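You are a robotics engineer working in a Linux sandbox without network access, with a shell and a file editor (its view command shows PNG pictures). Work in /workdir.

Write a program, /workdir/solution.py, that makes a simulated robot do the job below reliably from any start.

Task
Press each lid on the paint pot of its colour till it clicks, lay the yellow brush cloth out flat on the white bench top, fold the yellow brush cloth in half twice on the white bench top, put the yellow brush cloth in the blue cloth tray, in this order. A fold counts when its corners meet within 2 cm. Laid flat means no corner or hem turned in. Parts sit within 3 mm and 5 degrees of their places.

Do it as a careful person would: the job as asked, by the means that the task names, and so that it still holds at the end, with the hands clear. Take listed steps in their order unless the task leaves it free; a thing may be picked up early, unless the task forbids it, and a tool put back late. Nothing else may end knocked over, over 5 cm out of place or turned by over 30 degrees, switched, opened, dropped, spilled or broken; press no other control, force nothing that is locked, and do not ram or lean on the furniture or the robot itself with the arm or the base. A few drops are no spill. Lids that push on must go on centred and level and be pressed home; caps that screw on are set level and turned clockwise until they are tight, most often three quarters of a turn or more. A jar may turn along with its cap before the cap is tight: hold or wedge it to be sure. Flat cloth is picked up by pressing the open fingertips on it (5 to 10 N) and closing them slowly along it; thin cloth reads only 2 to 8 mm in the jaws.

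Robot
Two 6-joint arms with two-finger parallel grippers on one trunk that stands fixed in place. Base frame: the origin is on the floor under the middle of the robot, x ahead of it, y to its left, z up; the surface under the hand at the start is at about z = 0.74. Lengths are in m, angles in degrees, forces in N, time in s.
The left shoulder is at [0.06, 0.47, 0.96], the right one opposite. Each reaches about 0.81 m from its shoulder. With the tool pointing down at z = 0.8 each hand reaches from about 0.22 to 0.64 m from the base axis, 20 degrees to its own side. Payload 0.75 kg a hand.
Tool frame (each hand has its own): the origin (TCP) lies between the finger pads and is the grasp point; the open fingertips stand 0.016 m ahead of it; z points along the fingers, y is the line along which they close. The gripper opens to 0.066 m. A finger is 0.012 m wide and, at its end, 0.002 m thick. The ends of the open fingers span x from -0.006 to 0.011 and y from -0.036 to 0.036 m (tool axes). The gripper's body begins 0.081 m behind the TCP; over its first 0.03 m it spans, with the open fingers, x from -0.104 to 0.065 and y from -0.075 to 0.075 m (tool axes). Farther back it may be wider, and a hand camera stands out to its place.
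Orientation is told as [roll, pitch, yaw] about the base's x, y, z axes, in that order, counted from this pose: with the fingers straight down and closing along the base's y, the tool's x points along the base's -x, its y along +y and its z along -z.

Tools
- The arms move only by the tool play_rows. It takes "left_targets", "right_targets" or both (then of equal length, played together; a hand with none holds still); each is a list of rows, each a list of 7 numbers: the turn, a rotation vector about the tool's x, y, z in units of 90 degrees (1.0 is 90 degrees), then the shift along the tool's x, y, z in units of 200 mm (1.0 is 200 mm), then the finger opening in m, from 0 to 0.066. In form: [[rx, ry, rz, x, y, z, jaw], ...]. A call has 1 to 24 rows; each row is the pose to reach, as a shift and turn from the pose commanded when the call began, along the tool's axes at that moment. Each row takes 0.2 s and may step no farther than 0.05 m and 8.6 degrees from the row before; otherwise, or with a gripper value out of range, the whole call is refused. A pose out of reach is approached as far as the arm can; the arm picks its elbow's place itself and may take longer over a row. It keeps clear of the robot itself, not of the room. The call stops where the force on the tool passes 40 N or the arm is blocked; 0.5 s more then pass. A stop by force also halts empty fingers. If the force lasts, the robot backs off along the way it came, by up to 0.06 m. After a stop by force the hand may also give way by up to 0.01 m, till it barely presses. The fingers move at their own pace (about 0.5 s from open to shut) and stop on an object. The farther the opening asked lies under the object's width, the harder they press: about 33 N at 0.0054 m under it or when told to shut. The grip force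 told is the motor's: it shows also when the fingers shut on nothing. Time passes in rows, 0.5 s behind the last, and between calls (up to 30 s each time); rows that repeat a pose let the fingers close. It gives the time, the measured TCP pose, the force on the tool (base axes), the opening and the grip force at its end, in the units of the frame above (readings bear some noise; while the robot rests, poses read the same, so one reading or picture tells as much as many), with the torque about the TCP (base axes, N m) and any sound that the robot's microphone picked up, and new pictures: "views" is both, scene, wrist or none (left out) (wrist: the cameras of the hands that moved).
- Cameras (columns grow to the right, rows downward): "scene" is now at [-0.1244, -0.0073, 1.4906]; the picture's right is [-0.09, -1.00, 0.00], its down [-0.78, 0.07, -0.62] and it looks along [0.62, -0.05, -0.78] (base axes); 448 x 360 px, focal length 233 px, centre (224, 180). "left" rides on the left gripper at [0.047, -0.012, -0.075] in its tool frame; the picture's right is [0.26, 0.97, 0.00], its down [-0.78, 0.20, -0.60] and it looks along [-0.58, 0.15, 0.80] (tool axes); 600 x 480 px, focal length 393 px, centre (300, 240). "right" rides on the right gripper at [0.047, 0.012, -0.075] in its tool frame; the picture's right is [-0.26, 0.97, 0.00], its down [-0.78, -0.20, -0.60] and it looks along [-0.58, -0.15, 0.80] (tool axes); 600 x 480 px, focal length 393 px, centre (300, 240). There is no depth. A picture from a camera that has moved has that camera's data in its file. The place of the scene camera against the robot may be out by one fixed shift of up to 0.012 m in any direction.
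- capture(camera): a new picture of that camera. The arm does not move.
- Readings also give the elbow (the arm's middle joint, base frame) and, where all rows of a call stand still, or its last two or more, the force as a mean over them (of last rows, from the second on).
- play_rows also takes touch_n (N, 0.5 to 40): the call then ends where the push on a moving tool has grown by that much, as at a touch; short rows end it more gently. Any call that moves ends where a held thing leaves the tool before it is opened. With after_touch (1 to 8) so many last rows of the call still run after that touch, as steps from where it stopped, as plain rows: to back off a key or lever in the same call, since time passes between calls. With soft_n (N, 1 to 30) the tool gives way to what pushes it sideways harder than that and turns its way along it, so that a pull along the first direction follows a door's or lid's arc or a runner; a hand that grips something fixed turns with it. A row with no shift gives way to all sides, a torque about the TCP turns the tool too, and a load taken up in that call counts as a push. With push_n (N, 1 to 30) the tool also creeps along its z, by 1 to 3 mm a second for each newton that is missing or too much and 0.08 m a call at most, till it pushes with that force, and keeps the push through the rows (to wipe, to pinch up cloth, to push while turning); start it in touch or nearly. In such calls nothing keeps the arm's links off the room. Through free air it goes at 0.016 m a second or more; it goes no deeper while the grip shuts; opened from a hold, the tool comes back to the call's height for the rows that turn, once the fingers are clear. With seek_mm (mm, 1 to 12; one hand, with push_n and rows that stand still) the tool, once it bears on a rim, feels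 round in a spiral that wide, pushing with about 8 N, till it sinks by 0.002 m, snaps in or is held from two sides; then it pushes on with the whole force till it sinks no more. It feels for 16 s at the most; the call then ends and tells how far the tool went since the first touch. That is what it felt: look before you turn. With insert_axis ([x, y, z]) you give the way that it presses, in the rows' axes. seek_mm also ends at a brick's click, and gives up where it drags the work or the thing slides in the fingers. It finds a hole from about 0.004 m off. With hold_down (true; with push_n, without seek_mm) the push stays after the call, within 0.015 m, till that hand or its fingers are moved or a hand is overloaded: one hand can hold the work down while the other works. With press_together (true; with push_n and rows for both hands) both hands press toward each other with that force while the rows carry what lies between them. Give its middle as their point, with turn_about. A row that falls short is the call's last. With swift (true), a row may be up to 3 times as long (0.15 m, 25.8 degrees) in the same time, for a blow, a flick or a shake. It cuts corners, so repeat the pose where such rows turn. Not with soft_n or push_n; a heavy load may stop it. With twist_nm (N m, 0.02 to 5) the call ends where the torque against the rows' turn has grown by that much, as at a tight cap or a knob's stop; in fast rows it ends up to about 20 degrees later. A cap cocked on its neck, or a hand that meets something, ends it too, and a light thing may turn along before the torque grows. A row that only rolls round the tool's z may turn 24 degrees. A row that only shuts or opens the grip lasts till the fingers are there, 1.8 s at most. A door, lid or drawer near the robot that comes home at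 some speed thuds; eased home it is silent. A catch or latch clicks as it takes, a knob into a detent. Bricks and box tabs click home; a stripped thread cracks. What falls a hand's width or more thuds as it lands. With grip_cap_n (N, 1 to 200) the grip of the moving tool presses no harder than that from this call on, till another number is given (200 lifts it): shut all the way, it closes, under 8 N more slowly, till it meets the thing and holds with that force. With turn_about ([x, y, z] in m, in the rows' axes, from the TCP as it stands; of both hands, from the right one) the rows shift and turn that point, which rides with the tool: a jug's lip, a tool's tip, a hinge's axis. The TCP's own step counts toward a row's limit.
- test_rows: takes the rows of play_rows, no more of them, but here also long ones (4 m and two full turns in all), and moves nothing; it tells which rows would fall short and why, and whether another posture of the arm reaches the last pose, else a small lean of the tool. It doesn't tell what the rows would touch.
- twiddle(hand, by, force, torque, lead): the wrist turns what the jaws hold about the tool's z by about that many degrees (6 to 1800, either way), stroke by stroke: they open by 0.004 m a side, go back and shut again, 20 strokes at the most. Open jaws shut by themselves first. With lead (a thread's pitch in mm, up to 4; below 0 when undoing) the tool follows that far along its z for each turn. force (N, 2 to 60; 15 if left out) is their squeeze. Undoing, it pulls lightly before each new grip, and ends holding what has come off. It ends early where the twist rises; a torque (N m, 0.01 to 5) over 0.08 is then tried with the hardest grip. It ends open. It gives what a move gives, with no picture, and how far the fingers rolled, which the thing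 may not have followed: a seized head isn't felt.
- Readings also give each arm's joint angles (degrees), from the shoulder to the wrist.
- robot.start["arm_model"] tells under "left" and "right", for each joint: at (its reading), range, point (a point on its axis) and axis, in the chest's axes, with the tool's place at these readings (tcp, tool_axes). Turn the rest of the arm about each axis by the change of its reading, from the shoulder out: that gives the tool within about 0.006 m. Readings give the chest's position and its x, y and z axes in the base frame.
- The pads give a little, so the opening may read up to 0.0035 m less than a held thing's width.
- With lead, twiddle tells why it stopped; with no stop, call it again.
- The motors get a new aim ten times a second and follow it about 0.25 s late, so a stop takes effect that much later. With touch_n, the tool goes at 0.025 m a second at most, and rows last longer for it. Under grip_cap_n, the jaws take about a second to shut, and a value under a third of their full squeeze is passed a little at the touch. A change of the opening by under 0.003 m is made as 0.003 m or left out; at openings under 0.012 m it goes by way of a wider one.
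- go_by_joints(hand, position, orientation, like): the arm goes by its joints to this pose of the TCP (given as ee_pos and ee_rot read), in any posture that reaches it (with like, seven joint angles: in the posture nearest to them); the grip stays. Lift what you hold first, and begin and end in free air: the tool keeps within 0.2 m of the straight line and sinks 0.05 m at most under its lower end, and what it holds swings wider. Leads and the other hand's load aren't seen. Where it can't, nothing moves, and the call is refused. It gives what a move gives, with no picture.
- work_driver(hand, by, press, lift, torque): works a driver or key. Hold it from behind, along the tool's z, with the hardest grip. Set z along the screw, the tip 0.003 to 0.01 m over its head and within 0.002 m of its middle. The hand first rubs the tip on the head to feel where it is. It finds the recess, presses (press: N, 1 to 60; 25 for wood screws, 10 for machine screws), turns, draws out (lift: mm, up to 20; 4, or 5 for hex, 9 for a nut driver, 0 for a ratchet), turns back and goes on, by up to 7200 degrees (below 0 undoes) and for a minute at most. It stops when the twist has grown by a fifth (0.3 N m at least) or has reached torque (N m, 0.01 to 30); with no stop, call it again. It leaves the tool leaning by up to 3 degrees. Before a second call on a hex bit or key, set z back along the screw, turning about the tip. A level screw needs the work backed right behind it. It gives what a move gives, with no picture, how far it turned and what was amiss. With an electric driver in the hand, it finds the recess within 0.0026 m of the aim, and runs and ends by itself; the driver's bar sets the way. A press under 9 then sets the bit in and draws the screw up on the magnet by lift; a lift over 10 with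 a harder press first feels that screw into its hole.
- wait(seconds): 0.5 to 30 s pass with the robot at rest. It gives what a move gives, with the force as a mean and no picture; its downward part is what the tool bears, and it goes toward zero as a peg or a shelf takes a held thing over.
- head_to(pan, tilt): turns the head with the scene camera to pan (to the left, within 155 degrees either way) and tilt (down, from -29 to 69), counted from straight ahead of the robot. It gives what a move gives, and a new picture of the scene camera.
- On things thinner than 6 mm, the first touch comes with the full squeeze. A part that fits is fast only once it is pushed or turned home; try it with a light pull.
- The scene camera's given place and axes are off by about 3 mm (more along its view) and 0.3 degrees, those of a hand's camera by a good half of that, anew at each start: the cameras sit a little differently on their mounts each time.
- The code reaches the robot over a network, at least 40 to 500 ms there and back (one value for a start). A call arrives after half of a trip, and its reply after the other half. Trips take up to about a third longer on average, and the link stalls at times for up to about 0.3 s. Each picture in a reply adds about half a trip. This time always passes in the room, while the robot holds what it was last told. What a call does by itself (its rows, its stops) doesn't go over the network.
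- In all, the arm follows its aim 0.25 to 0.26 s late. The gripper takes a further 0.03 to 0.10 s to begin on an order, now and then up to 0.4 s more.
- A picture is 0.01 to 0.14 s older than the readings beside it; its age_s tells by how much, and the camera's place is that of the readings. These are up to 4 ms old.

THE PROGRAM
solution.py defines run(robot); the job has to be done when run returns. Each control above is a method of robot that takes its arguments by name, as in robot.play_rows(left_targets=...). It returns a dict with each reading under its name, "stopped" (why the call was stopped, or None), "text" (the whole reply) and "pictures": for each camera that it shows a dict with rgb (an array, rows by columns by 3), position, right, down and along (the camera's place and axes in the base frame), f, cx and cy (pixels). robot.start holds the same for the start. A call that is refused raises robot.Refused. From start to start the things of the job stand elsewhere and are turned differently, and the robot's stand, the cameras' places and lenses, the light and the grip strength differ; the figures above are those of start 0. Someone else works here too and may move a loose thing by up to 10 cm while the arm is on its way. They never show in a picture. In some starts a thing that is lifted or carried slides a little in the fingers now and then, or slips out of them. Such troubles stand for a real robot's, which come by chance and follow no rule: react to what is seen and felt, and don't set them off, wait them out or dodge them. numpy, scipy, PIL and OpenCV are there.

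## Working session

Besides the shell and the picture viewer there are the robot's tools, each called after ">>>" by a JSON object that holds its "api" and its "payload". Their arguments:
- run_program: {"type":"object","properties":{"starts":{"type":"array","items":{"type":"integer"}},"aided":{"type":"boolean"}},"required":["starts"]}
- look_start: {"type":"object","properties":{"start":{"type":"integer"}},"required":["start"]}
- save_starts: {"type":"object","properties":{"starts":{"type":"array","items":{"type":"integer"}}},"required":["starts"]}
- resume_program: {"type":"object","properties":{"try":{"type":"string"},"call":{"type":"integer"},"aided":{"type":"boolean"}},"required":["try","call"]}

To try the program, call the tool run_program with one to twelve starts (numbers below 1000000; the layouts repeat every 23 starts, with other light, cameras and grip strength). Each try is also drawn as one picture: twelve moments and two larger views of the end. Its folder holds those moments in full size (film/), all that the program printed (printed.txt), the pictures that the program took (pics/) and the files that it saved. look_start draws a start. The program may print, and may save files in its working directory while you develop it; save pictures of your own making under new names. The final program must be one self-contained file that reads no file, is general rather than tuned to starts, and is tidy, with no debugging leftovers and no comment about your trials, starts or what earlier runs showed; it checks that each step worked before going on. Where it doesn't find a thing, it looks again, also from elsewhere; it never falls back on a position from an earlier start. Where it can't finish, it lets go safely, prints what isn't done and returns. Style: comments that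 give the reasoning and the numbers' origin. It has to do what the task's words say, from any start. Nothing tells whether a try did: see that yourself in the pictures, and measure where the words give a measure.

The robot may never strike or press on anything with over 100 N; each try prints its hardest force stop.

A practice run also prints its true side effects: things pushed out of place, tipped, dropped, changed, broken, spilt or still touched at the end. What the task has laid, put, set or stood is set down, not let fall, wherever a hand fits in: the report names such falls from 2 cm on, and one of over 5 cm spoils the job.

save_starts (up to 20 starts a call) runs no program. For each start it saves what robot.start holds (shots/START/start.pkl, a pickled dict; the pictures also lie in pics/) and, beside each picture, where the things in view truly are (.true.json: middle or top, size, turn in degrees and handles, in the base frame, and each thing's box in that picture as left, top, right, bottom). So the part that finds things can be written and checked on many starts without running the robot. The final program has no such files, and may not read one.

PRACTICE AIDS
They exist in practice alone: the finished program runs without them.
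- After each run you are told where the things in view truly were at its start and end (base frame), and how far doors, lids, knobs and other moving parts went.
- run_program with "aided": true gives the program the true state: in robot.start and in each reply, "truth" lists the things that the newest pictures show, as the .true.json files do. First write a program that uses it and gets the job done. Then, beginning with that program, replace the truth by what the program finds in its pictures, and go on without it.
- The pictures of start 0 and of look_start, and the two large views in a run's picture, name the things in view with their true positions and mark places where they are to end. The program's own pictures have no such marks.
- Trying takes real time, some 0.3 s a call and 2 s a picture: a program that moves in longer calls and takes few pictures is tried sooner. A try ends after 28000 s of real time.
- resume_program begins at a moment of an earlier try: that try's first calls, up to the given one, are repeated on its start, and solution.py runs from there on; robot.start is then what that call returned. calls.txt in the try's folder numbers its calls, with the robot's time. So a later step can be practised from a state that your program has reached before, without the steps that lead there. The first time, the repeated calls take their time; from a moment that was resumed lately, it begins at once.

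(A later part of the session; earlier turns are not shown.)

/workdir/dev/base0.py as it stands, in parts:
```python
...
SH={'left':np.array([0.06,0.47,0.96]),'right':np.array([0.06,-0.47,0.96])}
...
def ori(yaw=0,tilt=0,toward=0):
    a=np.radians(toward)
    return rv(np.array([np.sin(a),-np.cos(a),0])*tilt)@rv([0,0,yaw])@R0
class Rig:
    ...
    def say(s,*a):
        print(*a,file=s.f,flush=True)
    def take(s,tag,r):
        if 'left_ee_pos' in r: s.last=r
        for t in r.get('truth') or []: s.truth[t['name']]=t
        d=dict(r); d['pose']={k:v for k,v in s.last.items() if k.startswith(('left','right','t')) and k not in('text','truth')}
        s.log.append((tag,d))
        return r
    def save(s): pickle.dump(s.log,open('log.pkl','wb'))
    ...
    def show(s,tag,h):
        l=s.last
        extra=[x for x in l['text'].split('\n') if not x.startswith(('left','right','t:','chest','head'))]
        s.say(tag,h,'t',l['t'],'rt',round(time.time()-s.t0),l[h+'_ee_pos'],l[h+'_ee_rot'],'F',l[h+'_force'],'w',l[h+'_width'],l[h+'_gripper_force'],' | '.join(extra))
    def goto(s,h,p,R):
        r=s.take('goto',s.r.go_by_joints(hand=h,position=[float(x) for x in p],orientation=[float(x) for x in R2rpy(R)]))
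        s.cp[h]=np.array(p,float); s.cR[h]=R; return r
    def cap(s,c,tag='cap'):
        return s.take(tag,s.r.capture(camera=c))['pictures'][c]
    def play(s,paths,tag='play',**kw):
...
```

```bash
cd /workdir; ls runs; cat runs/005*/log.txt
```

```text
003_start15
004_start1
005_start1
005_start14
005_start5
at left t 5.4 rt 4 [0.2506, 0.2515, 0.9742] [0.8, 0.8, 0.0] F [3.0, -1.7, 0.9] w 0.066 0.1 
at left t 8.5 rt 7 [0.2486, 0.1541, 0.9728] [0.9, 0.7, -0.1] F [-2.1, 2.5, -1.0] w 0.066 0.1 
at left t 11.5 rt 9 [0.2958, 0.1537, 0.9142] [0.8, 0.7, 0.1] F [-2.5, 1.8, 0.0] w 0.066 0.1 
at left t 14.7 rt 12 [0.2983, 0.2991, 0.9142] [0.6, 1.0, -0.1] F [2.8, -1.2, -0.2] w 0.066 0.0 
at left t 17.9 rt 14 [0.2009, 0.3006, 0.9768] [0.4, 0.4, 0.1] F [3.1, -1.8, 0.3] w 0.066 0.1 
at left t 20.9 rt 17 [0.1986, 0.2048, 0.974] [0.9, 0.6, -0.1] F [-1.1, 2.3, -1.8] w 0.066 0.0 
at left t 25.4 rt 20 [0.3485, 0.3587, 0.948] [-0.5, 0.1, -90.2] F [-0.3, -0.3, 0.8] w 0.066 0.1 
at left t 28.5 rt 22 [0.4151, 0.3601, 0.9433] [-1.1, 0.3, -90.1] F [-3.0, 0.8, -1.0] w 0.066 0.1 
at left t 31.6 rt 24 [0.3489, 0.3022, 0.8928] [-1.2, 0.5, -90.2] F [2.6, -0.5, -0.6] w 0.066 0.1 
at left t 34.6 rt 27 [0.3962, 0.255, 0.8735] [-1.0, 0.5, -90.1] F [-2.4, 2.5, 1.0] w 0.066 0.0 
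at left t 40.0 rt 31 [0.3497, 0.1051, 0.9408] [0.9, -0.9, 90.0] F [-3.3, 3.8, -1.1] w 0.066 0.0 
at left t 43.1 rt 33 [0.4169, 0.1022, 0.9401] [1.0, -0.9, 90.2] F [-4.1, 3.5, -0.7] w 0.066 0.0 
at left t 46.5 rt 36 [0.3497, 0.1632, 0.8876] [1.3, -1.1, 90.0] F [3.1, -3.0, -1.0] w 0.066 0.0 
at left t 53.1 rt 40 [0.4746, 0.2493, 0.9111] [-0.4, -1.2, 170.0] F [-2.6, 1.0, 0.6] w 0.066 0.0 
at left t 58.6 rt 43 [0.2511, 0.2517, 0.9745] [0.7, 0.6, -0.1] F [2.7, -2.1, 1.5] w 0.066 0.1 
at right t 65.0 rt 48 [0.2496, 0.0481, 0.9692] [-1.0, 1.2, 30.1] F [-3.4, -9.1, -2.7] w 0.066 0.0 
at right t 68.3 rt 50 [0.2997, -0.0002, 0.9601] [-0.1, 2.3, 59.9] F [3.8, 7.9, -0.1] w 0.066 0.0 
at left t 5.9 rt 4 [0.2515, 0.2512, 0.9744] [0.9, 1.0, -0.2] F [2.7, -1.8, -0.1] w 0.0661 0.0 
at left t 9.2 rt 6 [0.2487, 0.1552, 0.9729] [0.9, 0.6, -0.2] F [-2.0, 4.2, -2.0] w 0.0661 0.0 
at left t 12.2 rt 9 [0.2965, 0.1528, 0.9148] [0.8, 0.7, 0.1] F [-2.0, 2.3, 0.2] w 0.0661 0.1 
at left t 15.6 rt 11 [0.298, 0.2997, 0.9141] [0.6, 1.0, 0.0] F [2.7, -2.4, -0.5] w 0.0661 0.1 
at left t 18.9 rt 14 [0.2007, 0.3007, 0.9769] [0.5, 0.5, -0.1] F [2.7, -1.4, -0.2] w 0.0661 0.1 
at left t 22.1 rt 17 [0.1986, 0.2054, 0.9742] [1.1, 0.6, -0.1] F [-1.8, 2.6, -1.6] w 0.0661 0.1 
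at left t 26.8 rt 20 [0.349, 0.3597, 0.948] [-0.4, 0.2, -90.1] F [-0.7, 0.2, 1.0] w 0.0661 0.0 
at left t 29.9 rt 23 [0.4146, 0.3598, 0.9425] [-1.2, 0.4, -89.8] F [-4.0, 1.1, -1.1] w 0.0661 0.0 
at left t 33.1 rt 25 [0.3493, 0.3019, 0.8921] [-1.2, 0.8, -90.0] F [3.7, -2.1, -1.6] w 0.0661 0.1 
at left t 36.3 rt 27 [0.3956, 0.2551, 0.8737] [-1.0, 0.8, -89.9] F [-2.8, 2.3, -0.2] w 0.0661 0.1 
at left t 41.8 rt 31 [0.3495, 0.105, 0.9415] [0.9, -1.0, 89.9] F [-2.5, 4.8, -1.3] w 0.0661 0.1 
at left t 45.0 rt 33 [0.4168, 0.1027, 0.9402] [1.1, -1.0, 90.2] F [-4.2, 3.0, -1.3] w 0.0661 0.0 
at left t 48.6 rt 36 [0.3505, 0.1639, 0.888] [1.3, -1.2, 89.9] F [3.2, -2.0, -0.7] w 0.0661 0.0 
at left t 55.2 rt 40 [0.4748, 0.2493, 0.9106] [-0.5, -1.2, 170.0] F [-2.2, 0.4, 0.9] w 0.0661 0.1 
at left t 60.8 rt 44 [0.2513, 0.2512, 0.9742] [0.8, 0.9, 0.2] F [2.0, -2.9, -0.2] w 0.0661 0.1 
at right t 67.4 rt 49 [0.2499, 0.0475, 0.9705] [-0.7, 1.1, 30.2] F [-3.3, -7.1, -1.8] w 0.0661 0.1 
at right t 70.8 rt 52 [0.2985, 0.0002, 0.9592] [-0.1, 2.4, 59.9] F [3.4, 6.8, 0.1] w 0.0661 0.2 
at left t 5.7 rt 4 [0.2512, 0.2513, 0.9741] [0.9, 0.9, -0.1] F [2.6, -2.5, 1.0] w 0.0659 0.0 
at left t 8.9 rt 7 [0.2496, 0.1546, 0.9736] [1.0, 0.7, -0.1] F [-2.2, 3.0, -0.4] w 0.0659 0.0 
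at left t 12.0 rt 9 [0.2975, 0.1514, 0.9157] [0.7, 0.6, 0.0] F [-0.5, 0.2, 1.4] w 0.0659 0.0 
at left t 15.3 rt 12 [0.298, 0.2997, 0.9143] [0.7, 1.1, 0.0] F [2.5, -2.4, -0.5] w 0.0659 0.1 
at left t 18.6 rt 15 [0.2007, 0.3007, 0.9768] [0.6, 0.6, -0.1] F [2.6, -1.6, 0.5] w 0.0659 0.2 
at left t 21.9 rt 18 [0.1992, 0.2054, 0.974] [1.1, 0.7, 0.0] F [-0.5, 2.8, -0.9] w 0.0659 0.0 
at left t 26.5 rt 21 [0.3484, 0.3585, 0.948] [-0.3, 0.2, -90.1] F [0.8, -0.4, 1.1] w 0.0659 0.1 
at left t 29.7 rt 24 [0.4147, 0.3595, 0.9429] [-1.1, 0.4, -90.0] F [-3.1, 0.6, -0.9] w 0.0659 0.2 
at left t 32.9 rt 26 [0.3488, 0.3021, 0.8926] [-1.0, 0.8, -90.1] F [3.1, -2.0, -0.2] w 0.0659 0.1 
at left t 36.1 rt 28 [0.3958, 0.2548, 0.8737] [-0.8, 0.8, -90.1] F [-2.0, 2.4, -1.0] w 0.0659 0.0 
at left t 41.7 rt 32 [0.3492, 0.1045, 0.9416] [0.8, -0.9, 90.0] F [-2.5, 3.3, -0.3] w 0.0659 0.1 
at left t 45.0 rt 34 [0.4169, 0.1025, 0.9403] [1.0, -0.9, 90.3] F [-4.4, 4.6, -0.8] w 0.0659 0.2 
at left t 48.6 rt 37 [0.3497, 0.1633, 0.8876] [1.2, -1.1, 90.0] F [3.2, -3.1, -0.6] w 0.0659 0.1 
at left t 55.2 rt 42 [0.4748, 0.2506, 0.9115] [-0.5, -1.4, 170.1] F [-4.4, 1.3, -1.0] w 0.0659 0.0 
at left t 60.8 rt 46 [0.2508, 0.2501, 0.9748] [0.8, 0.6, -0.1] F [3.1, -1.3, -0.3] w 0.0659 0.1 
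at right t 67.4 rt 51 [0.2494, 0.048, 0.9696] [-0.9, 1.1, 30.2] F [-2.9, -8.9, -1.4] w 0.0659 0.1 
at right t 70.7 rt 53 [0.2996, -0.0001, 0.9597] [-0.1, 2.2, 59.8] F [4.0, 7.1, 1.1] w 0.0659 0.0 
```

```bash
cd /workdir; cat > dev/util.py <<'EOF'
import pickle,numpy as np,cv2,glob
def load(run):
    return pickle.load(open(glob.glob(f'/workdir/runs/{run}/log.pkl')[0],'rb'))
def pics(log,cam=None,tag=None):
    out=[]
    for i,(t,d) in enumerate(log):
        if t=='start' or (tag and not t.startswith(tag)): continue
        for c,p in (d.get('pictures') or {}).items():
            if cam is None or c==cam or (cam=='wrist' and c!='scene'):
                p=dict(p); p['i']=i; p['tag']=t; p['cam']=c; p['pose']=d['pose']; p['truth']={x['name']:x for x in d.get('truth') or []}; out.append(p)
    return out
def sheet(ims,name,cols=4,w=400,labels=None,rgb=True):
    T=[]
    for k,im in enumerate(ims):
        im=np.ascontiguousarray(im[:,:,::-1] if rgb else im)
        im=cv2.resize(im,(w,int(w*ims[0].shape[0]/ims[0].shape[1])),interpolation=cv2.INTER_AREA if w<im.shape[1] else cv2.INTER_CUBIC)
        cv2.putText(im,str(labels[k] if labels else k),(4,16),0,0.5,(0,0,255),2); T.append(im)
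    while len(T)%cols: T.append(T[0]*0)
    cv2.imwrite(f'/workdir/dev/{name}.png',np.vstack([np.hstack(T[i:i+cols]) for i in range(0,len(T),cols)]))
EOF
cd dev; python3 -c "
from util import *
P=pics(load('005_start5'),'wrist')
sheet([p['rgb'] for p in P[:16]],'a',4,400)
"
```

```text
(no output)
```

View /workdir/dev/a.png

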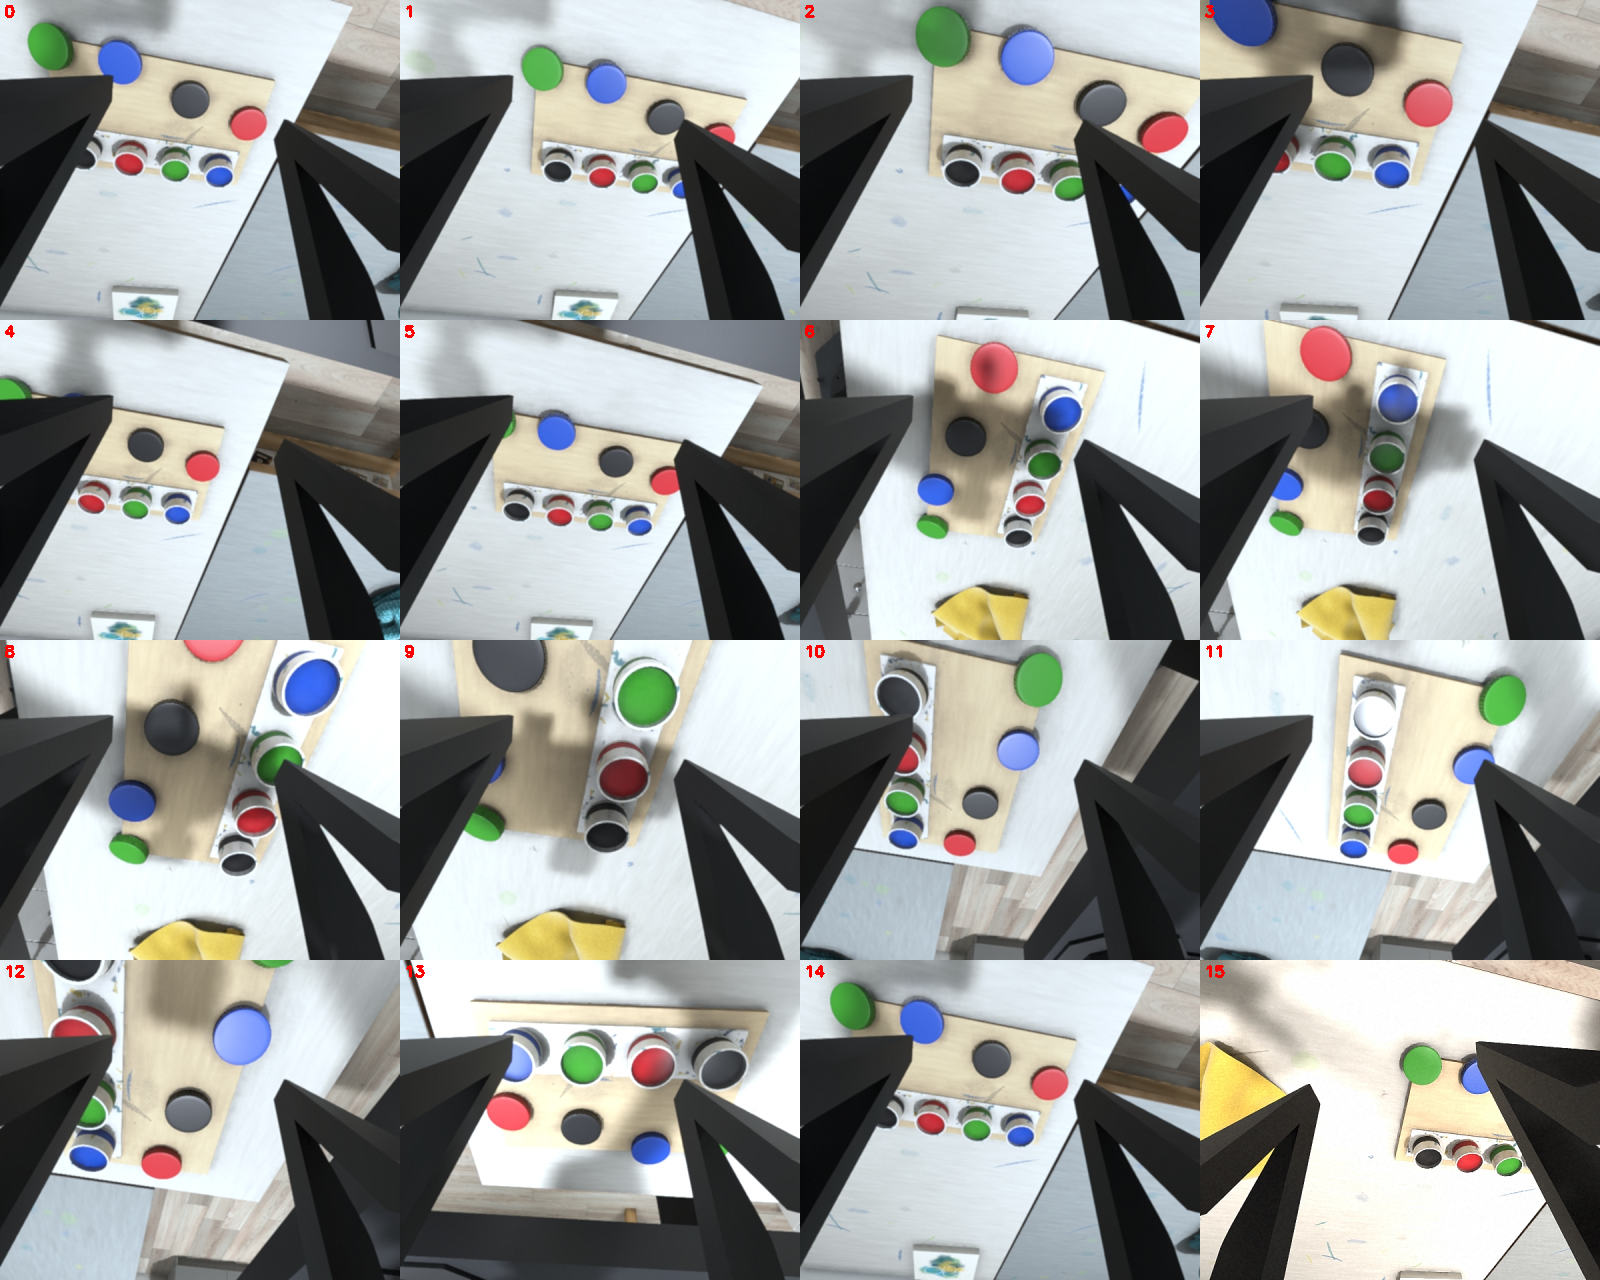

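```bash
cd /workdir/dev; python3 -c "
from util import *
P=pics(load('005_start1'),'wrist')
Q=pics(load('005_start14'),'wrist')
sheet([P[8]['rgb'][0:400,100:600],P[9]['rgb'][0:400,50:550],Q[12]['rgb'][0:400,50:550],Q[8]['rgb'][0:400,50:550]],'a',2,900)
"
```

```text
(no output)
```

View /workdir/dev/a.png

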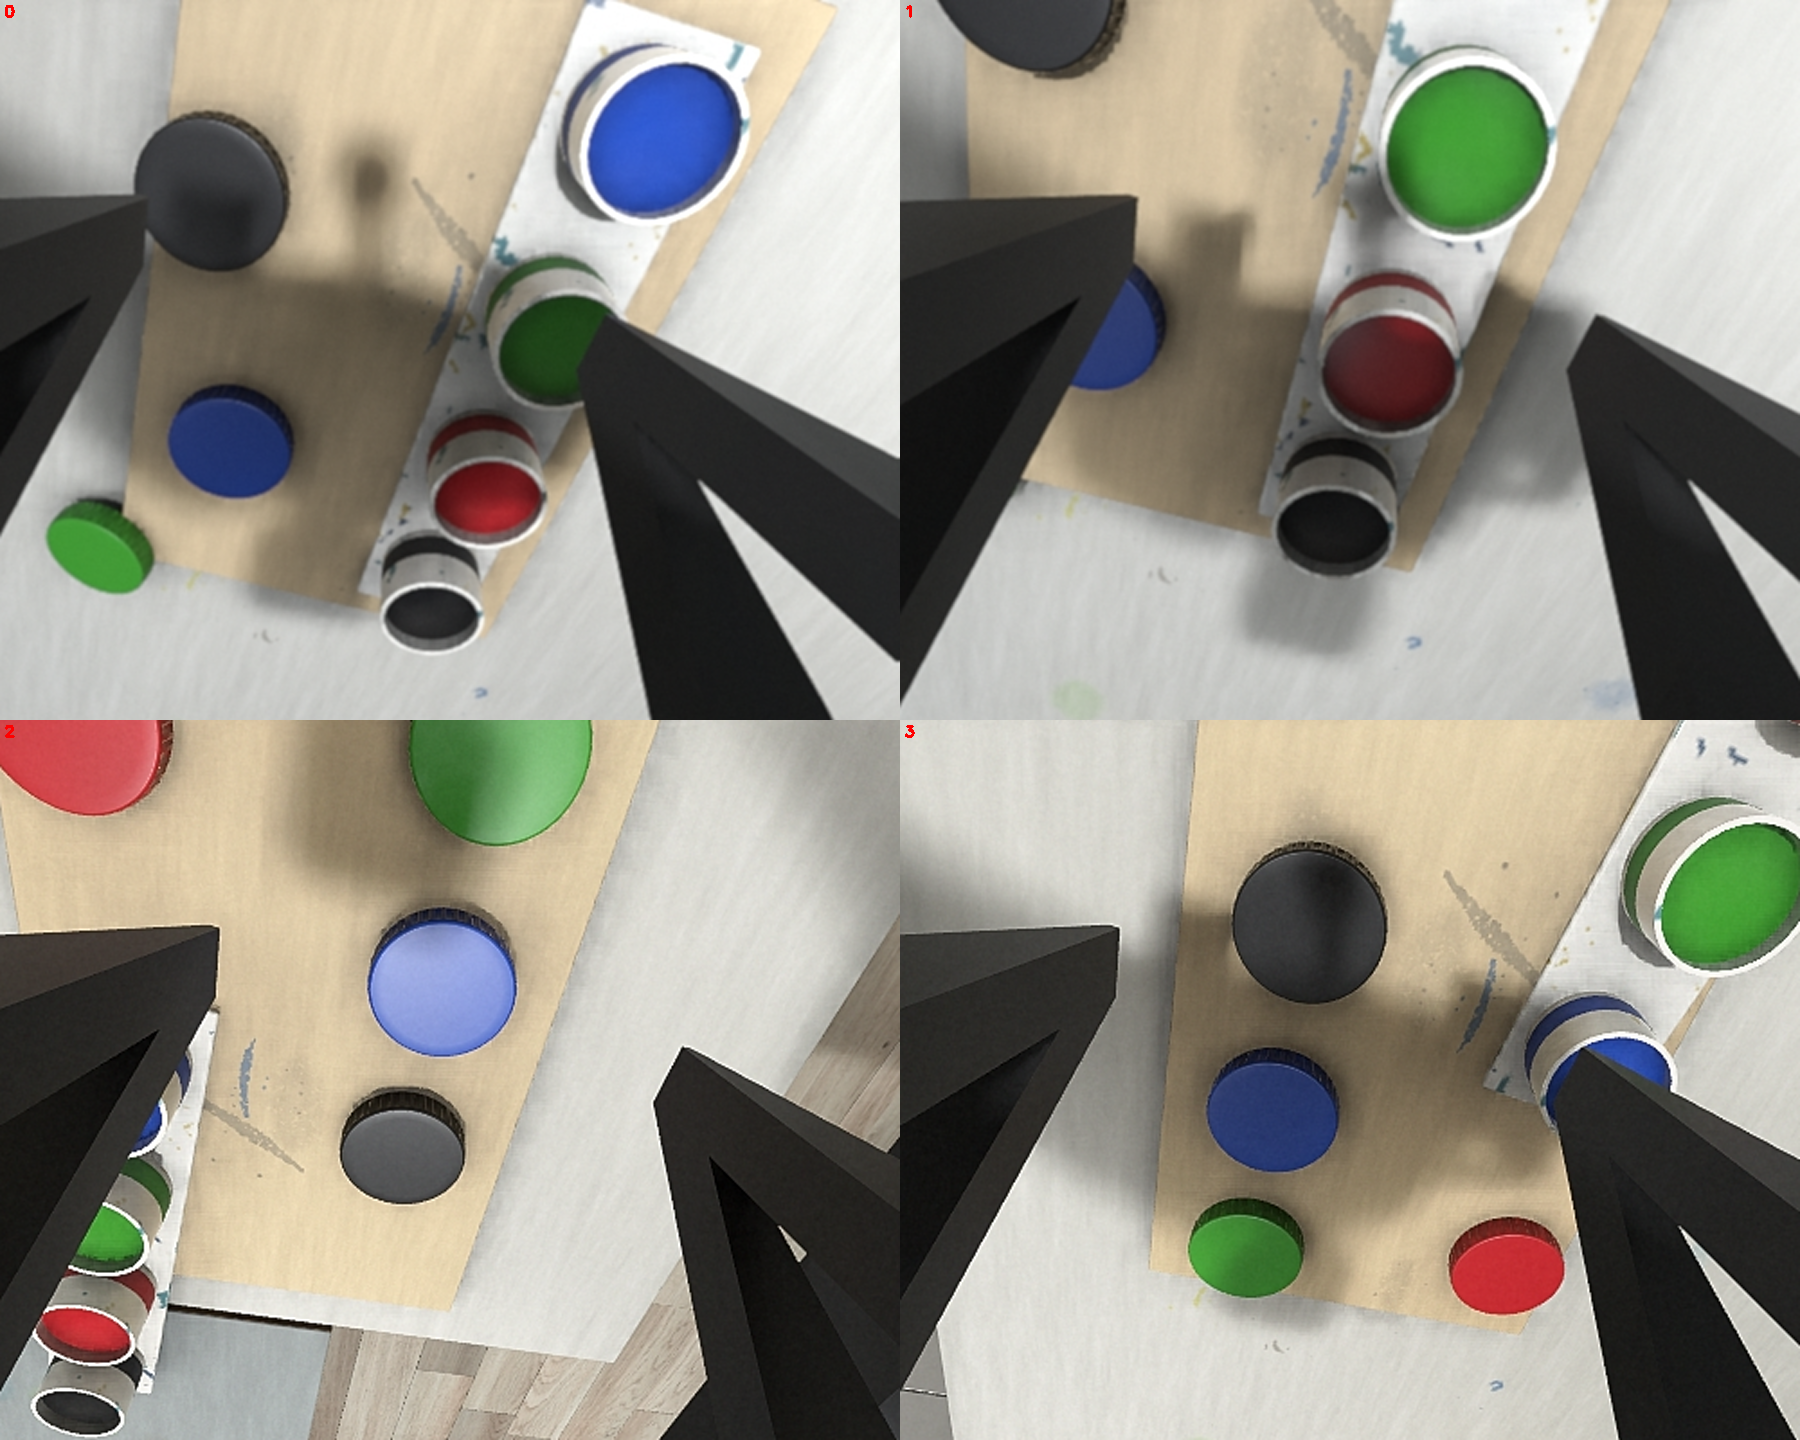

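```bash
cd /workdir/dev; cat > an1.py <<'EOF'
from util import *
import sys
from scipy.optimize import least_squares
from scipy.spatial.transform import Rotation as Rot
from scipy.ndimage import map_coordinates, gaussian_filter
def Rc(p): return np.array([p['right'],p['down'],p['along']]).T
def proj(X,C,R,p):
    q=(X-C)@R; return q[...,:2]/q[...,2:]*p['f']+[p['cx']-.5,p['cy']-.5]
th=np.linspace(0,2*np.pi,48,endpoint=False); U=np.c_[np.cos(th),np.sin(th),0*th]
def model(T,geo):
    C=[]
    for c in ['red','green','blue','black']:
        t=T[c+' pot lid']
        if t['tilt']==0: C.append((np.array([*t['centre'][:2],0.76]),geo[0],0))
    s=T['paint pot strip']; a=np.radians(s['yaw']+geo[4]); d=np.array([np.cos(a),np.sin(a),0])
    for k in range(4): C.append((np.array([*s['centre'][:2],geo[3]])+d*geo[2]*(k-1.5),geo[1],1))
    return C
geo=[0.0225,0.0195,0.058,0.783,0]
def fit(p,T,x0=None):
    img=p['rgb'].astype(np.float32); R=Rc(p); C=p['position']
    tcp=np.array(p['pose'][p['cam']+'_ee_pos'])
    def pose(x): 
        Q=Rot.from_rotvec(x[:3]).as_matrix(); return tcp+x[3:]+Q@(C-tcp),Q@R
    M=model(T,geo); X=np.vstack([c+r*U for c,r,k in M]); X2=np.vstack([c+r*1.05*U for c,r,k in M]); kind=np.repeat([k for c,r,k in M],48)
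    if x0 is None:
        g=cv2.GaussianBlur(img,(0,0),2); mag=np.sqrt((cv2.Sobel(g,-1,1,0)**2+cv2.Sobel(g,-1,0,1)**2).sum(2)); mag=np.minimum(mag,200)
        best=(-1,)
        for a in np.radians(np.arange(-8,8.1,.5)):
            for b in np.radians(np.arange(-8,8.1,.5)):
              for c in np.radians([-4,-2,0,2,4]):
                x=np.array([a,b,c,0,0,0]); uv=proj(X,*pose(x),p); s=map_coordinates(mag,uv.T[::-1],order=0).sum()
                if s>best[0]: best=(s,x)
        x=best[1]
    else: x=x0
    for w in [10,8,5,3,3,2]:
        uv=proj(X,*pose(x),p); tn=np.vstack([np.roll(u,-1,0)-np.roll(u,1,0) for u in uv.reshape(-1,48,2)]); n=tn[:,::-1]*[1,-1]; n/=np.linalg.norm(n,axis=1)[:,None]
        n*=np.sign(((proj(X2,*pose(x),p)-uv)*n).sum(1))[:,None]
        o=np.arange(-w,w+.01,.25); S=uv[:,None]+o[None,:,None]*n[:,None]
        V=np.stack([map_coordinates(cv2.GaussianBlur(img[...,c],(0,0),.7),[S[...,1],S[...,0]],order=1,mode='nearest') for c in range(3)],-1)
        G=np.gradient(V,axis=1); sc=np.where(kind[:,None]==1,np.gradient(V.min(2),axis=1)*1.7,np.linalg.norm(G,axis=2))*np.exp(-.5*(o/w/.8)**2)
        j=sc.argmax(1); ok=(sc.max(1)>3)&(uv>3).all(1)&(uv<[596,476]).all(1); E=uv+o[j][:,None]*n
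        f=lambda x:np.r_[((proj(X[ok],*pose(x),p)-E[ok])*n[ok]).sum(1),x[3:]*50]
        r=least_squares(f,x,loss='cauchy',f_scale=max(.5,w/5),x_scale=[1,1,1,.2,.2,.2]); x=r.x
    return x,np.median(abs(r.fun)),(X,E,n,ok,pose,kind)
if __name__=='__main__':
  for run in sys.argv[1:]:
    log=load(run); T={t['name']:t for t in log[0][1]['truth']}
    P=pics(log,'wrist'); ims=[];D=[]
    for p in P:
        x,e,dat=fit(p,T); R=np.array([p['right'],p['down'],p['along']])
        h=p['cam']; Rt=Rot.from_euler('xyz',p['pose'][h+'_ee_rot'],degrees=True).as_matrix()@np.diag([-1,1,-1])
        print(h,np.round(p['pose'][h+'_ee_pos'],2),round(p['pose'][h+'_ee_rot'][2]),'rot',np.degrees(x[:3]).round(1),'tool',(Rt.T@np.degrees(x[:3])).round(1),'d',(x[3:]*1000).round(1),'e',round(e,2))
        im=p['rgb'].copy()
        for u in proj(dat[0],*dat[4](x),p): cv2.circle(im,tuple(np.round(u).astype(int).tolist()),1,(255,0,255),-1)
        ims.append(im); D.append((p,x,dat))
    def f(z):
        M=model(T,z[:5]); X=np.vstack([c+r*U for c,r,k in M]); out=[]
        for i,(p,x,(_,E,n,ok,pose,kind)) in enumerate(D): out.append(((proj(X[ok],*pose(z[5+6*i:11+6*i]),p)-E[ok])*n[ok]).sum(1))
        return np.concatenate(out)
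    r=least_squares(f,np.r_[geo,np.concatenate([d[1] for d in D])],loss='cauchy',f_scale=.5,x_scale='jac',max_nfev=15); print('geo',r.x[:5],np.median(abs(r.fun)))
    sheet(ims[:12],'a',4,400)
EOF
python3 an1.py 005_start1 005_start14 005_start5
```

```text
left [0.25 0.25 0.97] 0 rot [1.7 0.7 2.4] tool [-1.7  0.7 -2.4] d [-1.  11.4 -1.1] e 0.5
left [0.25 0.15 0.97] 0 rot [3.2 0.9 2.7] tool [-3.2  1.  -2.8] d [2.8 8.2 0.3] e 0.46
left [0.3  0.15 0.91] 0 rot [3.7 1.1 2.7] tool [-3.7  1.1 -2.8] d [ 2.4  6.  -0.1] e 0.31
left [0.3  0.3  0.91] 0 rot [0.1 0.1 2. ] tool [-0.1  0.2 -2. ] d [-2.7 10.9 -3. ] e 0.27
left [0.2  0.3  0.98] 0 rot [ 2.6 -4.5  3. ] tool [-2.6 -4.5 -3. ] d [ -6.6   8.6 -32. ] e 0.19
left [0.2  0.2  0.97] 0 rot [3.4 1.1 2.9] tool [-3.4  1.2 -2.9] d [4.9 7.8 1. ] e 0.45
left [0.35 0.36 0.95] -90 rot [4.2 3.2 4.1] tool [ 3.2  4.2 -4.1] d [-5.6 -7.5 13.2] e 0.35
left [0.42 0.36 0.94] -90 rot [5.1 5.  3.5] tool [ 5.   5.  -3.5] d [ 2.4 -9.3 16.2] e 0.32
left [0.35 0.3  0.89] -90 rot [3.5 2.8 3.5] tool [ 2.8  3.4 -3.5] d [-3.2 -1.   4.6] e 0.32
left [0.4  0.26 0.87] -90 rot [7.6 1.1 3.4] tool [ 1.2  7.6 -3.5] d [-6.1 -4.6 11.8] e 0.27
left [0.35 0.11 0.94] 90 rot [ 1.6 -0.1  2.8] tool [ 0.1 -1.5 -2.9] d [-3.4 15.3  5. ] e 0.49
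left [0.42 0.1  0.94] 90 rot [2.6 2.  2.5] tool [-2.1 -2.6 -2.5] d [2.6 9.3 4.3] e 0.27
left [0.35 0.16 0.89] 90 rot [2.9 2.3 2.9] tool [-2.4 -2.8 -2.9] d [ 3.6 10.4  2.1] e 0.39
left [0.47 0.25 0.91] 170 rot [3.1 4.2 2.9] tool [ 2.2 -4.7 -2.9] d [-2.6  3.  -2.8] e 0.32
left [0.25 0.25 0.97] 0 rot [1.8 0.9 2.5] tool [-1.8  1.  -2.5] d [-0.1 10.9 -0.4] e 0.46
right [0.25 0.05 0.97] 30 rot [ 1.2 -2.4 -5.6] tool [ 0.1 -2.5  5.7] d [-17.6  12.  -17.4] e 0.24
right [ 0.3  -0.    0.96] 60 rot [ 1.6  1.1 -4.8] tool [-1.9 -0.8  4.8] d [-9.2  3.2  2.9] e 0.48
geo [0.02267098 0.01854809 0.05934265 0.78423036 0.11705294] 0.18169122431924045
left [0.25 0.25 0.97] 0 rot [ 0.5 -0.7 -1.2] tool [-0.5 -0.7  1.2] d [-1.6  1.8 -2.2] e 0.33
left [0.25 0.16 0.97] 0 rot [ 0.2 -0.7 -1.3] tool [-0.2 -0.7  1.3] d [-0.6  3.1 -2.1] e 0.26
left [0.3  0.15 0.91] 0 rot [ 0.5 -0.4 -1.3] tool [-0.5 -0.5  1.2] d [-0.7  1.8 -0.9] e 0.28
left [0.3  0.3  0.91] 0 rot [-0.6 -1.6 -1.3] tool [ 0.5 -1.6  1.3] d [-4.5  4.2 -3.5] e 0.41
left [0.2  0.3  0.98] 0 rot [ 0.2 -0.6 -1.4] tool [-0.2 -0.6  1.3] d [-0.1  3.  -4. ] e 0.49
left [0.2  0.21 0.97] 0 rot [ 0.6 -0.5 -1.1] tool [-0.6 -0.5  1.1] d [ 0.3  1.  -1.8] e 0.27
left [0.35 0.36 0.95] -90 rot [ 0.7  0.1 -1.1] tool [0.1 0.7 1.1] d [-2.4  0.4  0.9] e 0.26
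left [0.41 0.36 0.94] -90 rot [ 0.7  0.5 -1.2] tool [0.5 0.7 1.2] d [-0.8  0.6  1.9] e 0.26
left [0.35 0.3  0.89] -90 rot [ 0.7  0.1 -1.2] tool [0.1 0.7 1.2] d [-1.4  0.3  0.6] e 0.25
left [0.4  0.26 0.87] -90 rot [ 0.5  0.3 -1.4] tool [0.3 0.5 1.4] d [-0.1  1.   0.5] e 0.3
left [0.35 0.1  0.94] 90 rot [ 0.6  0.1 -1. ] tool [-0.1 -0.6  1. ] d [0.8 1.4 0. ] e 0.41
left [0.42 0.1  0.94] 90 rot [ 0.6  0.1 -1.2] tool [-0.1 -0.6  1.2] d [0.5 1.3 0.5] e 0.29
left [0.35 0.16 0.89] 90 rot [ 0.5  0.  -1.2] tool [-0.  -0.5  1.1] d [-0.2  1.4  0.2] e 0.46
left [0.47 0.25 0.91] 170 rot [ 0.7  0.7 -1.4] tool [ 0.6 -0.8  1.3] d [ 0.7  0.5 -0.2] e 0.3
left [0.25 0.25 0.97] 0 rot [ 0.5 -0.6 -1.2] tool [-0.5 -0.6  1.2] d [-1.3  1.7 -2.4] e 0.31
right [0.25 0.05 0.97] 30 rot [-0.2 -6.6 -2.4] tool [ 3.4 -5.5  2.5] d [-2.   9.4 -3.1] e 0.23
right [0.3  0.   0.96] 60 rot [-1.5 -6.1 -1.5] tool [ 5.9 -1.8  1.7] d [-0.2 10.   2.1] e 0.3
geo [0.02264393 0.01845837 0.05949361 0.78347209 0.25232   ] 0.18466241736815997
left [0.25 0.25 0.97] 0 rot [ 0.9 -1.6 -0.8] tool [-0.9 -1.6  0.8] d [-2.8 -3.3  0.2] e 0.26
left [0.25 0.15 0.97] 0 rot [ 1.4 -2.6 -0.8] tool [-1.4 -2.6  0.8] d [-5.6 -5.1 -5.3] e 0.27
left [0.3  0.15 0.92] 0 rot [ 0.8 -1.8 -1.3] tool [-0.8 -1.8  1.2] d [-3.6 -2.6 -0.6] e 0.24
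left [0.3  0.3  0.91] 0 rot [ 0.2 -1.4 -1.5] tool [-0.2 -1.4  1.5] d [-2.2  0.8  1.4] e 0.25
left [0.2  0.3  0.98] 0 rot [ 0.5 -1.6 -1.3] tool [-0.6 -1.6  1.2] d [-1.8 -0.4 -1.1] e 0.39
left [0.2  0.21 0.97] 0 rot [ 1.  -1.6 -0.6] tool [-1.  -1.6  0.6] d [-2.  -5.5 -1.8] e 0.26
left [0.35 0.36 0.95] -90 rot [ 0.2 -0.6 -1.3] tool [-0.6  0.2  1.3] d [ 1.2 -0.8 -0.7] e 0.45
left [0.41 0.36 0.94] -90 rot [ 3.2 -0.5 -0.9] tool [-0.5  3.2  0.8] d [ 0.4 -7.1 10.8] e 0.4
left [0.35 0.3  0.89] -90 rot [ 0.5 -0.7 -1.1] tool [-0.7  0.5  1.1] d [ 0.1 -2.2  1.4] e 0.46
left [0.4  0.25 0.87] -90 rot [ 5.2 -4.4 -0.3] tool [-4.4  5.2  0.2] d [-8.6 -9.6  8.3] e 0.41
left [0.35 0.1  0.94] 90 rot [ 0.4 -1.9 -1. ] tool [ 1.9 -0.4  0.9] d [-7.  -1.6  0.1] e 0.28
left [0.42 0.1  0.94] 90 rot [ 0.4 -0.7 -1. ] tool [ 0.7 -0.4  1. ] d [-2.7 -3.4  2.9] e 0.26
left [0.35 0.16 0.89] 90 rot [ 0.6 -0.6 -1.2] tool [ 0.6 -0.6  1.2] d [-2.3 -2.9  1.1] e 0.25
left [0.47 0.25 0.91] 170 rot [-0.3  0.1 -0.3] tool [-0.3 -0.   0.3] d [-1.1  1.3 -0.8] e 0.34
left [0.25 0.25 0.97] 0 rot [ 1.  -1.6 -0.8] tool [-1.  -1.6  0.8] d [-2.8 -3.8  0.1] e 0.26
right [0.25 0.05 0.97] 30 rot [ 3.3 -3.1 -3.1] tool [-1.4 -4.3  3.1] d [-19.2  14.6 -23.1] e 0.39
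right [ 0.3  -0.    0.96] 60 rot [ 3.1  1.4 -3.5] tool [-2.9 -2.   3.4] d [-10.7   7.    2.3] e 0.54
geo [0.0226129  0.01855181 0.05919866 0.78431553 0.14321547] 0.1686112565755665
```

```bash
cd /workdir; cat >> dev/base0.py <<'EOF'
def reach(h,p,R,lim=68):
    w=np.array(p)-0.2*R[:,2]-SH[h]; r=np.hypot(w[0],w[1]); d=np.hypot(r,w[2]); a,b=0.3059,0.30
    if d>0.600: return False
    up=np.degrees(np.arctan2(r,w[2])-np.arccos((a*a+d*d-b*b)/(2*a*d)))-11.3
    return up<lim
def azim(h,p): return np.degrees(np.arctan2(p[1]-SH[h][1],p[0]-SH[h][0]))
EOF
cat > dev/x3.py <<'EOF'
def run(robot):
    g=Rig(robot); rng=np.random.default_rng(1)
    try:
        g.goto('right',[0.30,-0.45,1.0],ori())
        g.cap('scene')
        for h in ['left','right']:
            n=0
            while n<26:
                p=np.array([rng.uniform(.28,.6),rng.uniform(-.02,.35) if h=='left' else rng.uniform(-.35,.05),rng.uniform(.88,1.02)])
                R=ori(azim(h,p)+rng.uniform(-120,120),rng.choice([0,0,10,20,30]),azim(h,p))
                if not reach(h,p,R): continue
                try: g.goto(h,p,R)
                except robot.Refused as e: g.say('refused',p,e); continue
                n+=1
                g.take('w',robot.wait(seconds=0.5)); g.show('at',h); g.cap(h)
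            g.goto(h,[0.30,SH[h][1],1.0],ori())
    finally: g.save()
EOF
cat dev/base0.py dev/x3.py > solution.py
```

```text
(no output)
```

>>> {"api": "run_program", "payload": {"starts": [1,14,8], "aided": true}}

```text
start 1: the program ran to its end; ended at 220 s after 160 calls; force stops 0; side effects: none; picture: runs/006_start1/film.png
truly, at the start (base frame, m): paint pot strip middle [0.415, 0.245, 0.766], turned -88.0 degrees; blue pot lid middle [0.326, 0.188, 0.754], turned 130.0 degrees; green pot lid middle [0.283, 0.111, 0.751], turned -8.0 degrees; red pot lid middle [0.313, 0.384, 0.751], turned 33.0 degrees; black pot lid middle [0.302, 0.278, 0.754], turned 169.0 degrees; yellow brush cloth middle [0.441, -0.131, 0.762], its own corners [[0.371, -0.217, 0.745], [0.437, -0.145, 0.741], [0.508, -0.043, 0.741], [0.352, -0.172, 0.753]], 21% lying open; white bench top top [0.6, -0.23, 0.74], turned -90.0 degrees; cloth tray top [0.461, -0.383, 0.744], turned -103.0 degrees; paint pot board middle [0.37, 0.243, 0.744], turned -88.0 degrees; blue cloth tray middle [0.461, -0.383, 0.752], turned -103.0 degrees
truly, at the end (base frame, m): paint pot strip middle [0.415, 0.245, 0.766], turned -88.0 degrees; blue pot lid middle [0.326, 0.188, 0.754], turned 130.0 degrees; green pot lid middle [0.283, 0.111, 0.751], turned -8.0 degrees; red pot lid middle [0.313, 0.384, 0.751], turned 33.0 degrees; black pot lid middle [0.302, 0.278, 0.754], turned 169.0 degrees; yellow brush cloth middle [0.441, -0.131, 0.762], its own corners [[0.371, -0.217, 0.745], [0.437, -0.145, 0.741], [0.508, -0.043, 0.741], [0.352, -0.172, 0.753]], 21% lying open; white bench top top [0.6, -0.23, 0.74], turned -90.0 degrees; cloth tray top [0.461, -0.383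, 0.744], turned -103.0 degrees; blue cloth tray middle [0.461, -0.383, 0.752], turned -103.0 degrees; paint pot board middle [0.37, 0.243, 0.744], turned -88.0 degrees

start 14: the program ran to its end; ended at 227 s after 160 calls; force stops 0; side effects: none; picture: runs/006_start14/film.png
truly, at the start (base frame, m): paint pot strip middle [0.447, 0.351, 0.766], turned 83.0 degrees; blue pot lid middle [0.34, 0.212, 0.754], turned 90.0 degrees; green pot lid middle [0.341, 0.144, 0.754], turned 90.0 degrees; red pot lid middle [0.447, 0.161, 0.754], turned 44.0 degrees; black pot lid middle [0.34, 0.28, 0.754], turned 90.0 degrees; yellow brush cloth middle [0.505, -0.092, 0.765], its own corners [[0.442, -0.18, 0.744], [0.517, -0.102, 0.741], [0.56, -0.021, 0.741], [0.42, -0.057, 0.741]], 20% lying open; white bench top top [0.6, -0.23, 0.74], turned -90.0 degrees; cloth tray top [0.419, -0.444, 0.744], turned -104.0 degrees; paint pot board middle [0.385, 0.246, 0.744], turned -90.0 degrees
truly, at the end (base frame, m): paint pot strip middle [0.447, 0.351, 0.766], turned 83.0 degrees; blue pot lid middle [0.34, 0.212, 0.754], turned 90.0 degrees; green pot lid middle [0.341, 0.144, 0.754], turned 90.0 degrees; red pot lid middle [0.447, 0.161, 0.754], turned 44.0 degrees; black pot lid middle [0.34, 0.28, 0.754], turned 90.0 degrees; yellow brush cloth middle [0.505, -0.092, 0.765], its own corners [[0.442, -0.18, 0.744], [0.517, -0.102, 0.741], [0.56, -0.021, 0.741], [0.42, -0.057, 0.741]], 20% lying open; white bench top top [0.6, -0.23, 0.74], turned -90.0 degrees; cloth tray top [0.419, -0.444, 0.744], turned -104.0 degrees; blue cloth tray middle [0.419, -0.444, 0.752], turned -104.0 degrees; paint pot board middle [0.385, 0.246,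 0.744], turned -90.0 degrees

start 8: the program ran to its end; ended at 192 s after 160 calls; force stops 0; side effects: none; picture: runs/006_start8/film.png
truly, at the start (base frame, m): paint pot strip middle [0.419, 0.283, 0.766], turned -83.0 degrees; blue pot lid middle [0.315, 0.208, 0.754], turned 86.0 degrees; green pot lid middle [0.353, 0.107, 0.754], turned 141.0 degrees; red pot lid middle [0.302, 0.369, 0.753], turned 109.0 degrees; black pot lid middle [0.319, 0.275, 0.754], turned 86.0 degrees; yellow brush cloth middle [0.486, -0.096, 0.758], its own corners [[0.411, -0.188, 0.741], [0.487, -0.12, 0.741], [0.569, -0.064, 0.741], [0.398, -0.122, 0.747]], 28% lying open; white bench top top [0.6, -0.23, 0.74], turned -90.0 degrees; cloth tray top [0.435, -0.346, 0.744], turned -75.0 degrees; paint pot board middle [0.362, 0.239, 0.744], turned -94.0 degrees; blue cloth tray middle [0.435, -0.346, 0.752], turned -75.0 degrees
truly, at the end (base frame, m): paint pot strip middle [0.419, 0.283, 0.766], turned -83.0 degrees; blue pot lid middle [0.315, 0.208, 0.754], turned 86.0 degrees; green pot lid middle [0.353, 0.107, 0.754], turned 141.0 degrees; red pot lid middle [0.302, 0.369, 0.753], turned 109.0 degrees; black pot lid middle [0.319, 0.275, 0.754], turned 86.0 degrees; yellow brush cloth middle [0.486, -0.096, 0.758], its own corners [[0.411, -0.188, 0.741], [0.487, -0.12, 0.741], [0.569, -0.064, 0.741], [0.398, -0.122, 0.747]], 28% lying open; white bench top top [0.6, -0.23, 0.74], turned -90.0 degrees; cloth tray top [0.435, -0.346, 0.744], turned -75.0 degrees; blue cloth tray middle [0.435, -0.346, 0.752], turned -75.0 degrees; paint pot board middle [0.362, 0.239, 0.744], turned -94.0 degrees
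```

```bash
cd /workdir; grep -c refused runs/006*/log.txt; cd dev; cat > ortho.py <<'EOF'
from util import *
def Rc(p): return np.array([p['right'],p['down'],p['along']]).T
def ortho(p,box=(0.2,0.9,-0.55,0.45),res=0.001,z=0.74,img=None,C=None,R=None):
    R=Rc(p) if R is None else R; C=p['position'] if C is None else C
    K=np.array([[p['f'],0,p['cx']-.5],[0,p['f'],p['cy']-.5],[0,0,1]])
    A=np.array([[0,-res,box[1]-C[0]],[-res,0,box[3]-C[1]],[0,0,z-C[2]]])
    H=K@R.T@A; size=(int((box[3]-box[2])/res),int((box[1]-box[0])/res))
    o=cv2.warpPerspective(p['rgb'] if img is None else img,H,size,flags=cv2.WARP_INVERSE_MAP|cv2.INTER_LINEAR)
    u,v=np.meshgrid(np.arange(size[0]),np.arange(size[1])); o[H[2,0]*u+H[2,1]*v+H[2,2]<0.02]=0
    return o
EOF
python3 -c "
from ortho import *
P=pics(load('006_start8'),'wrist')
ims=[]
for p in P[0:4]+P[26:30]:
    ims.append(ortho(p))
    g=np.log(ims[-1].astype(np.float32)+5); hp=cv2.GaussianBlur(g,(0,0),1.2)-cv2.GaussianBlur(g,(0,0),6)
    ims.append(np.clip(128+hp*2000,0,255).astype(np.uint8))
sheet(ims,'a',4,480)
"
```

```text
runs/006_start1/log.txt:0
runs/006_start14/log.txt:0
runs/006_start8/log.txt:0
```

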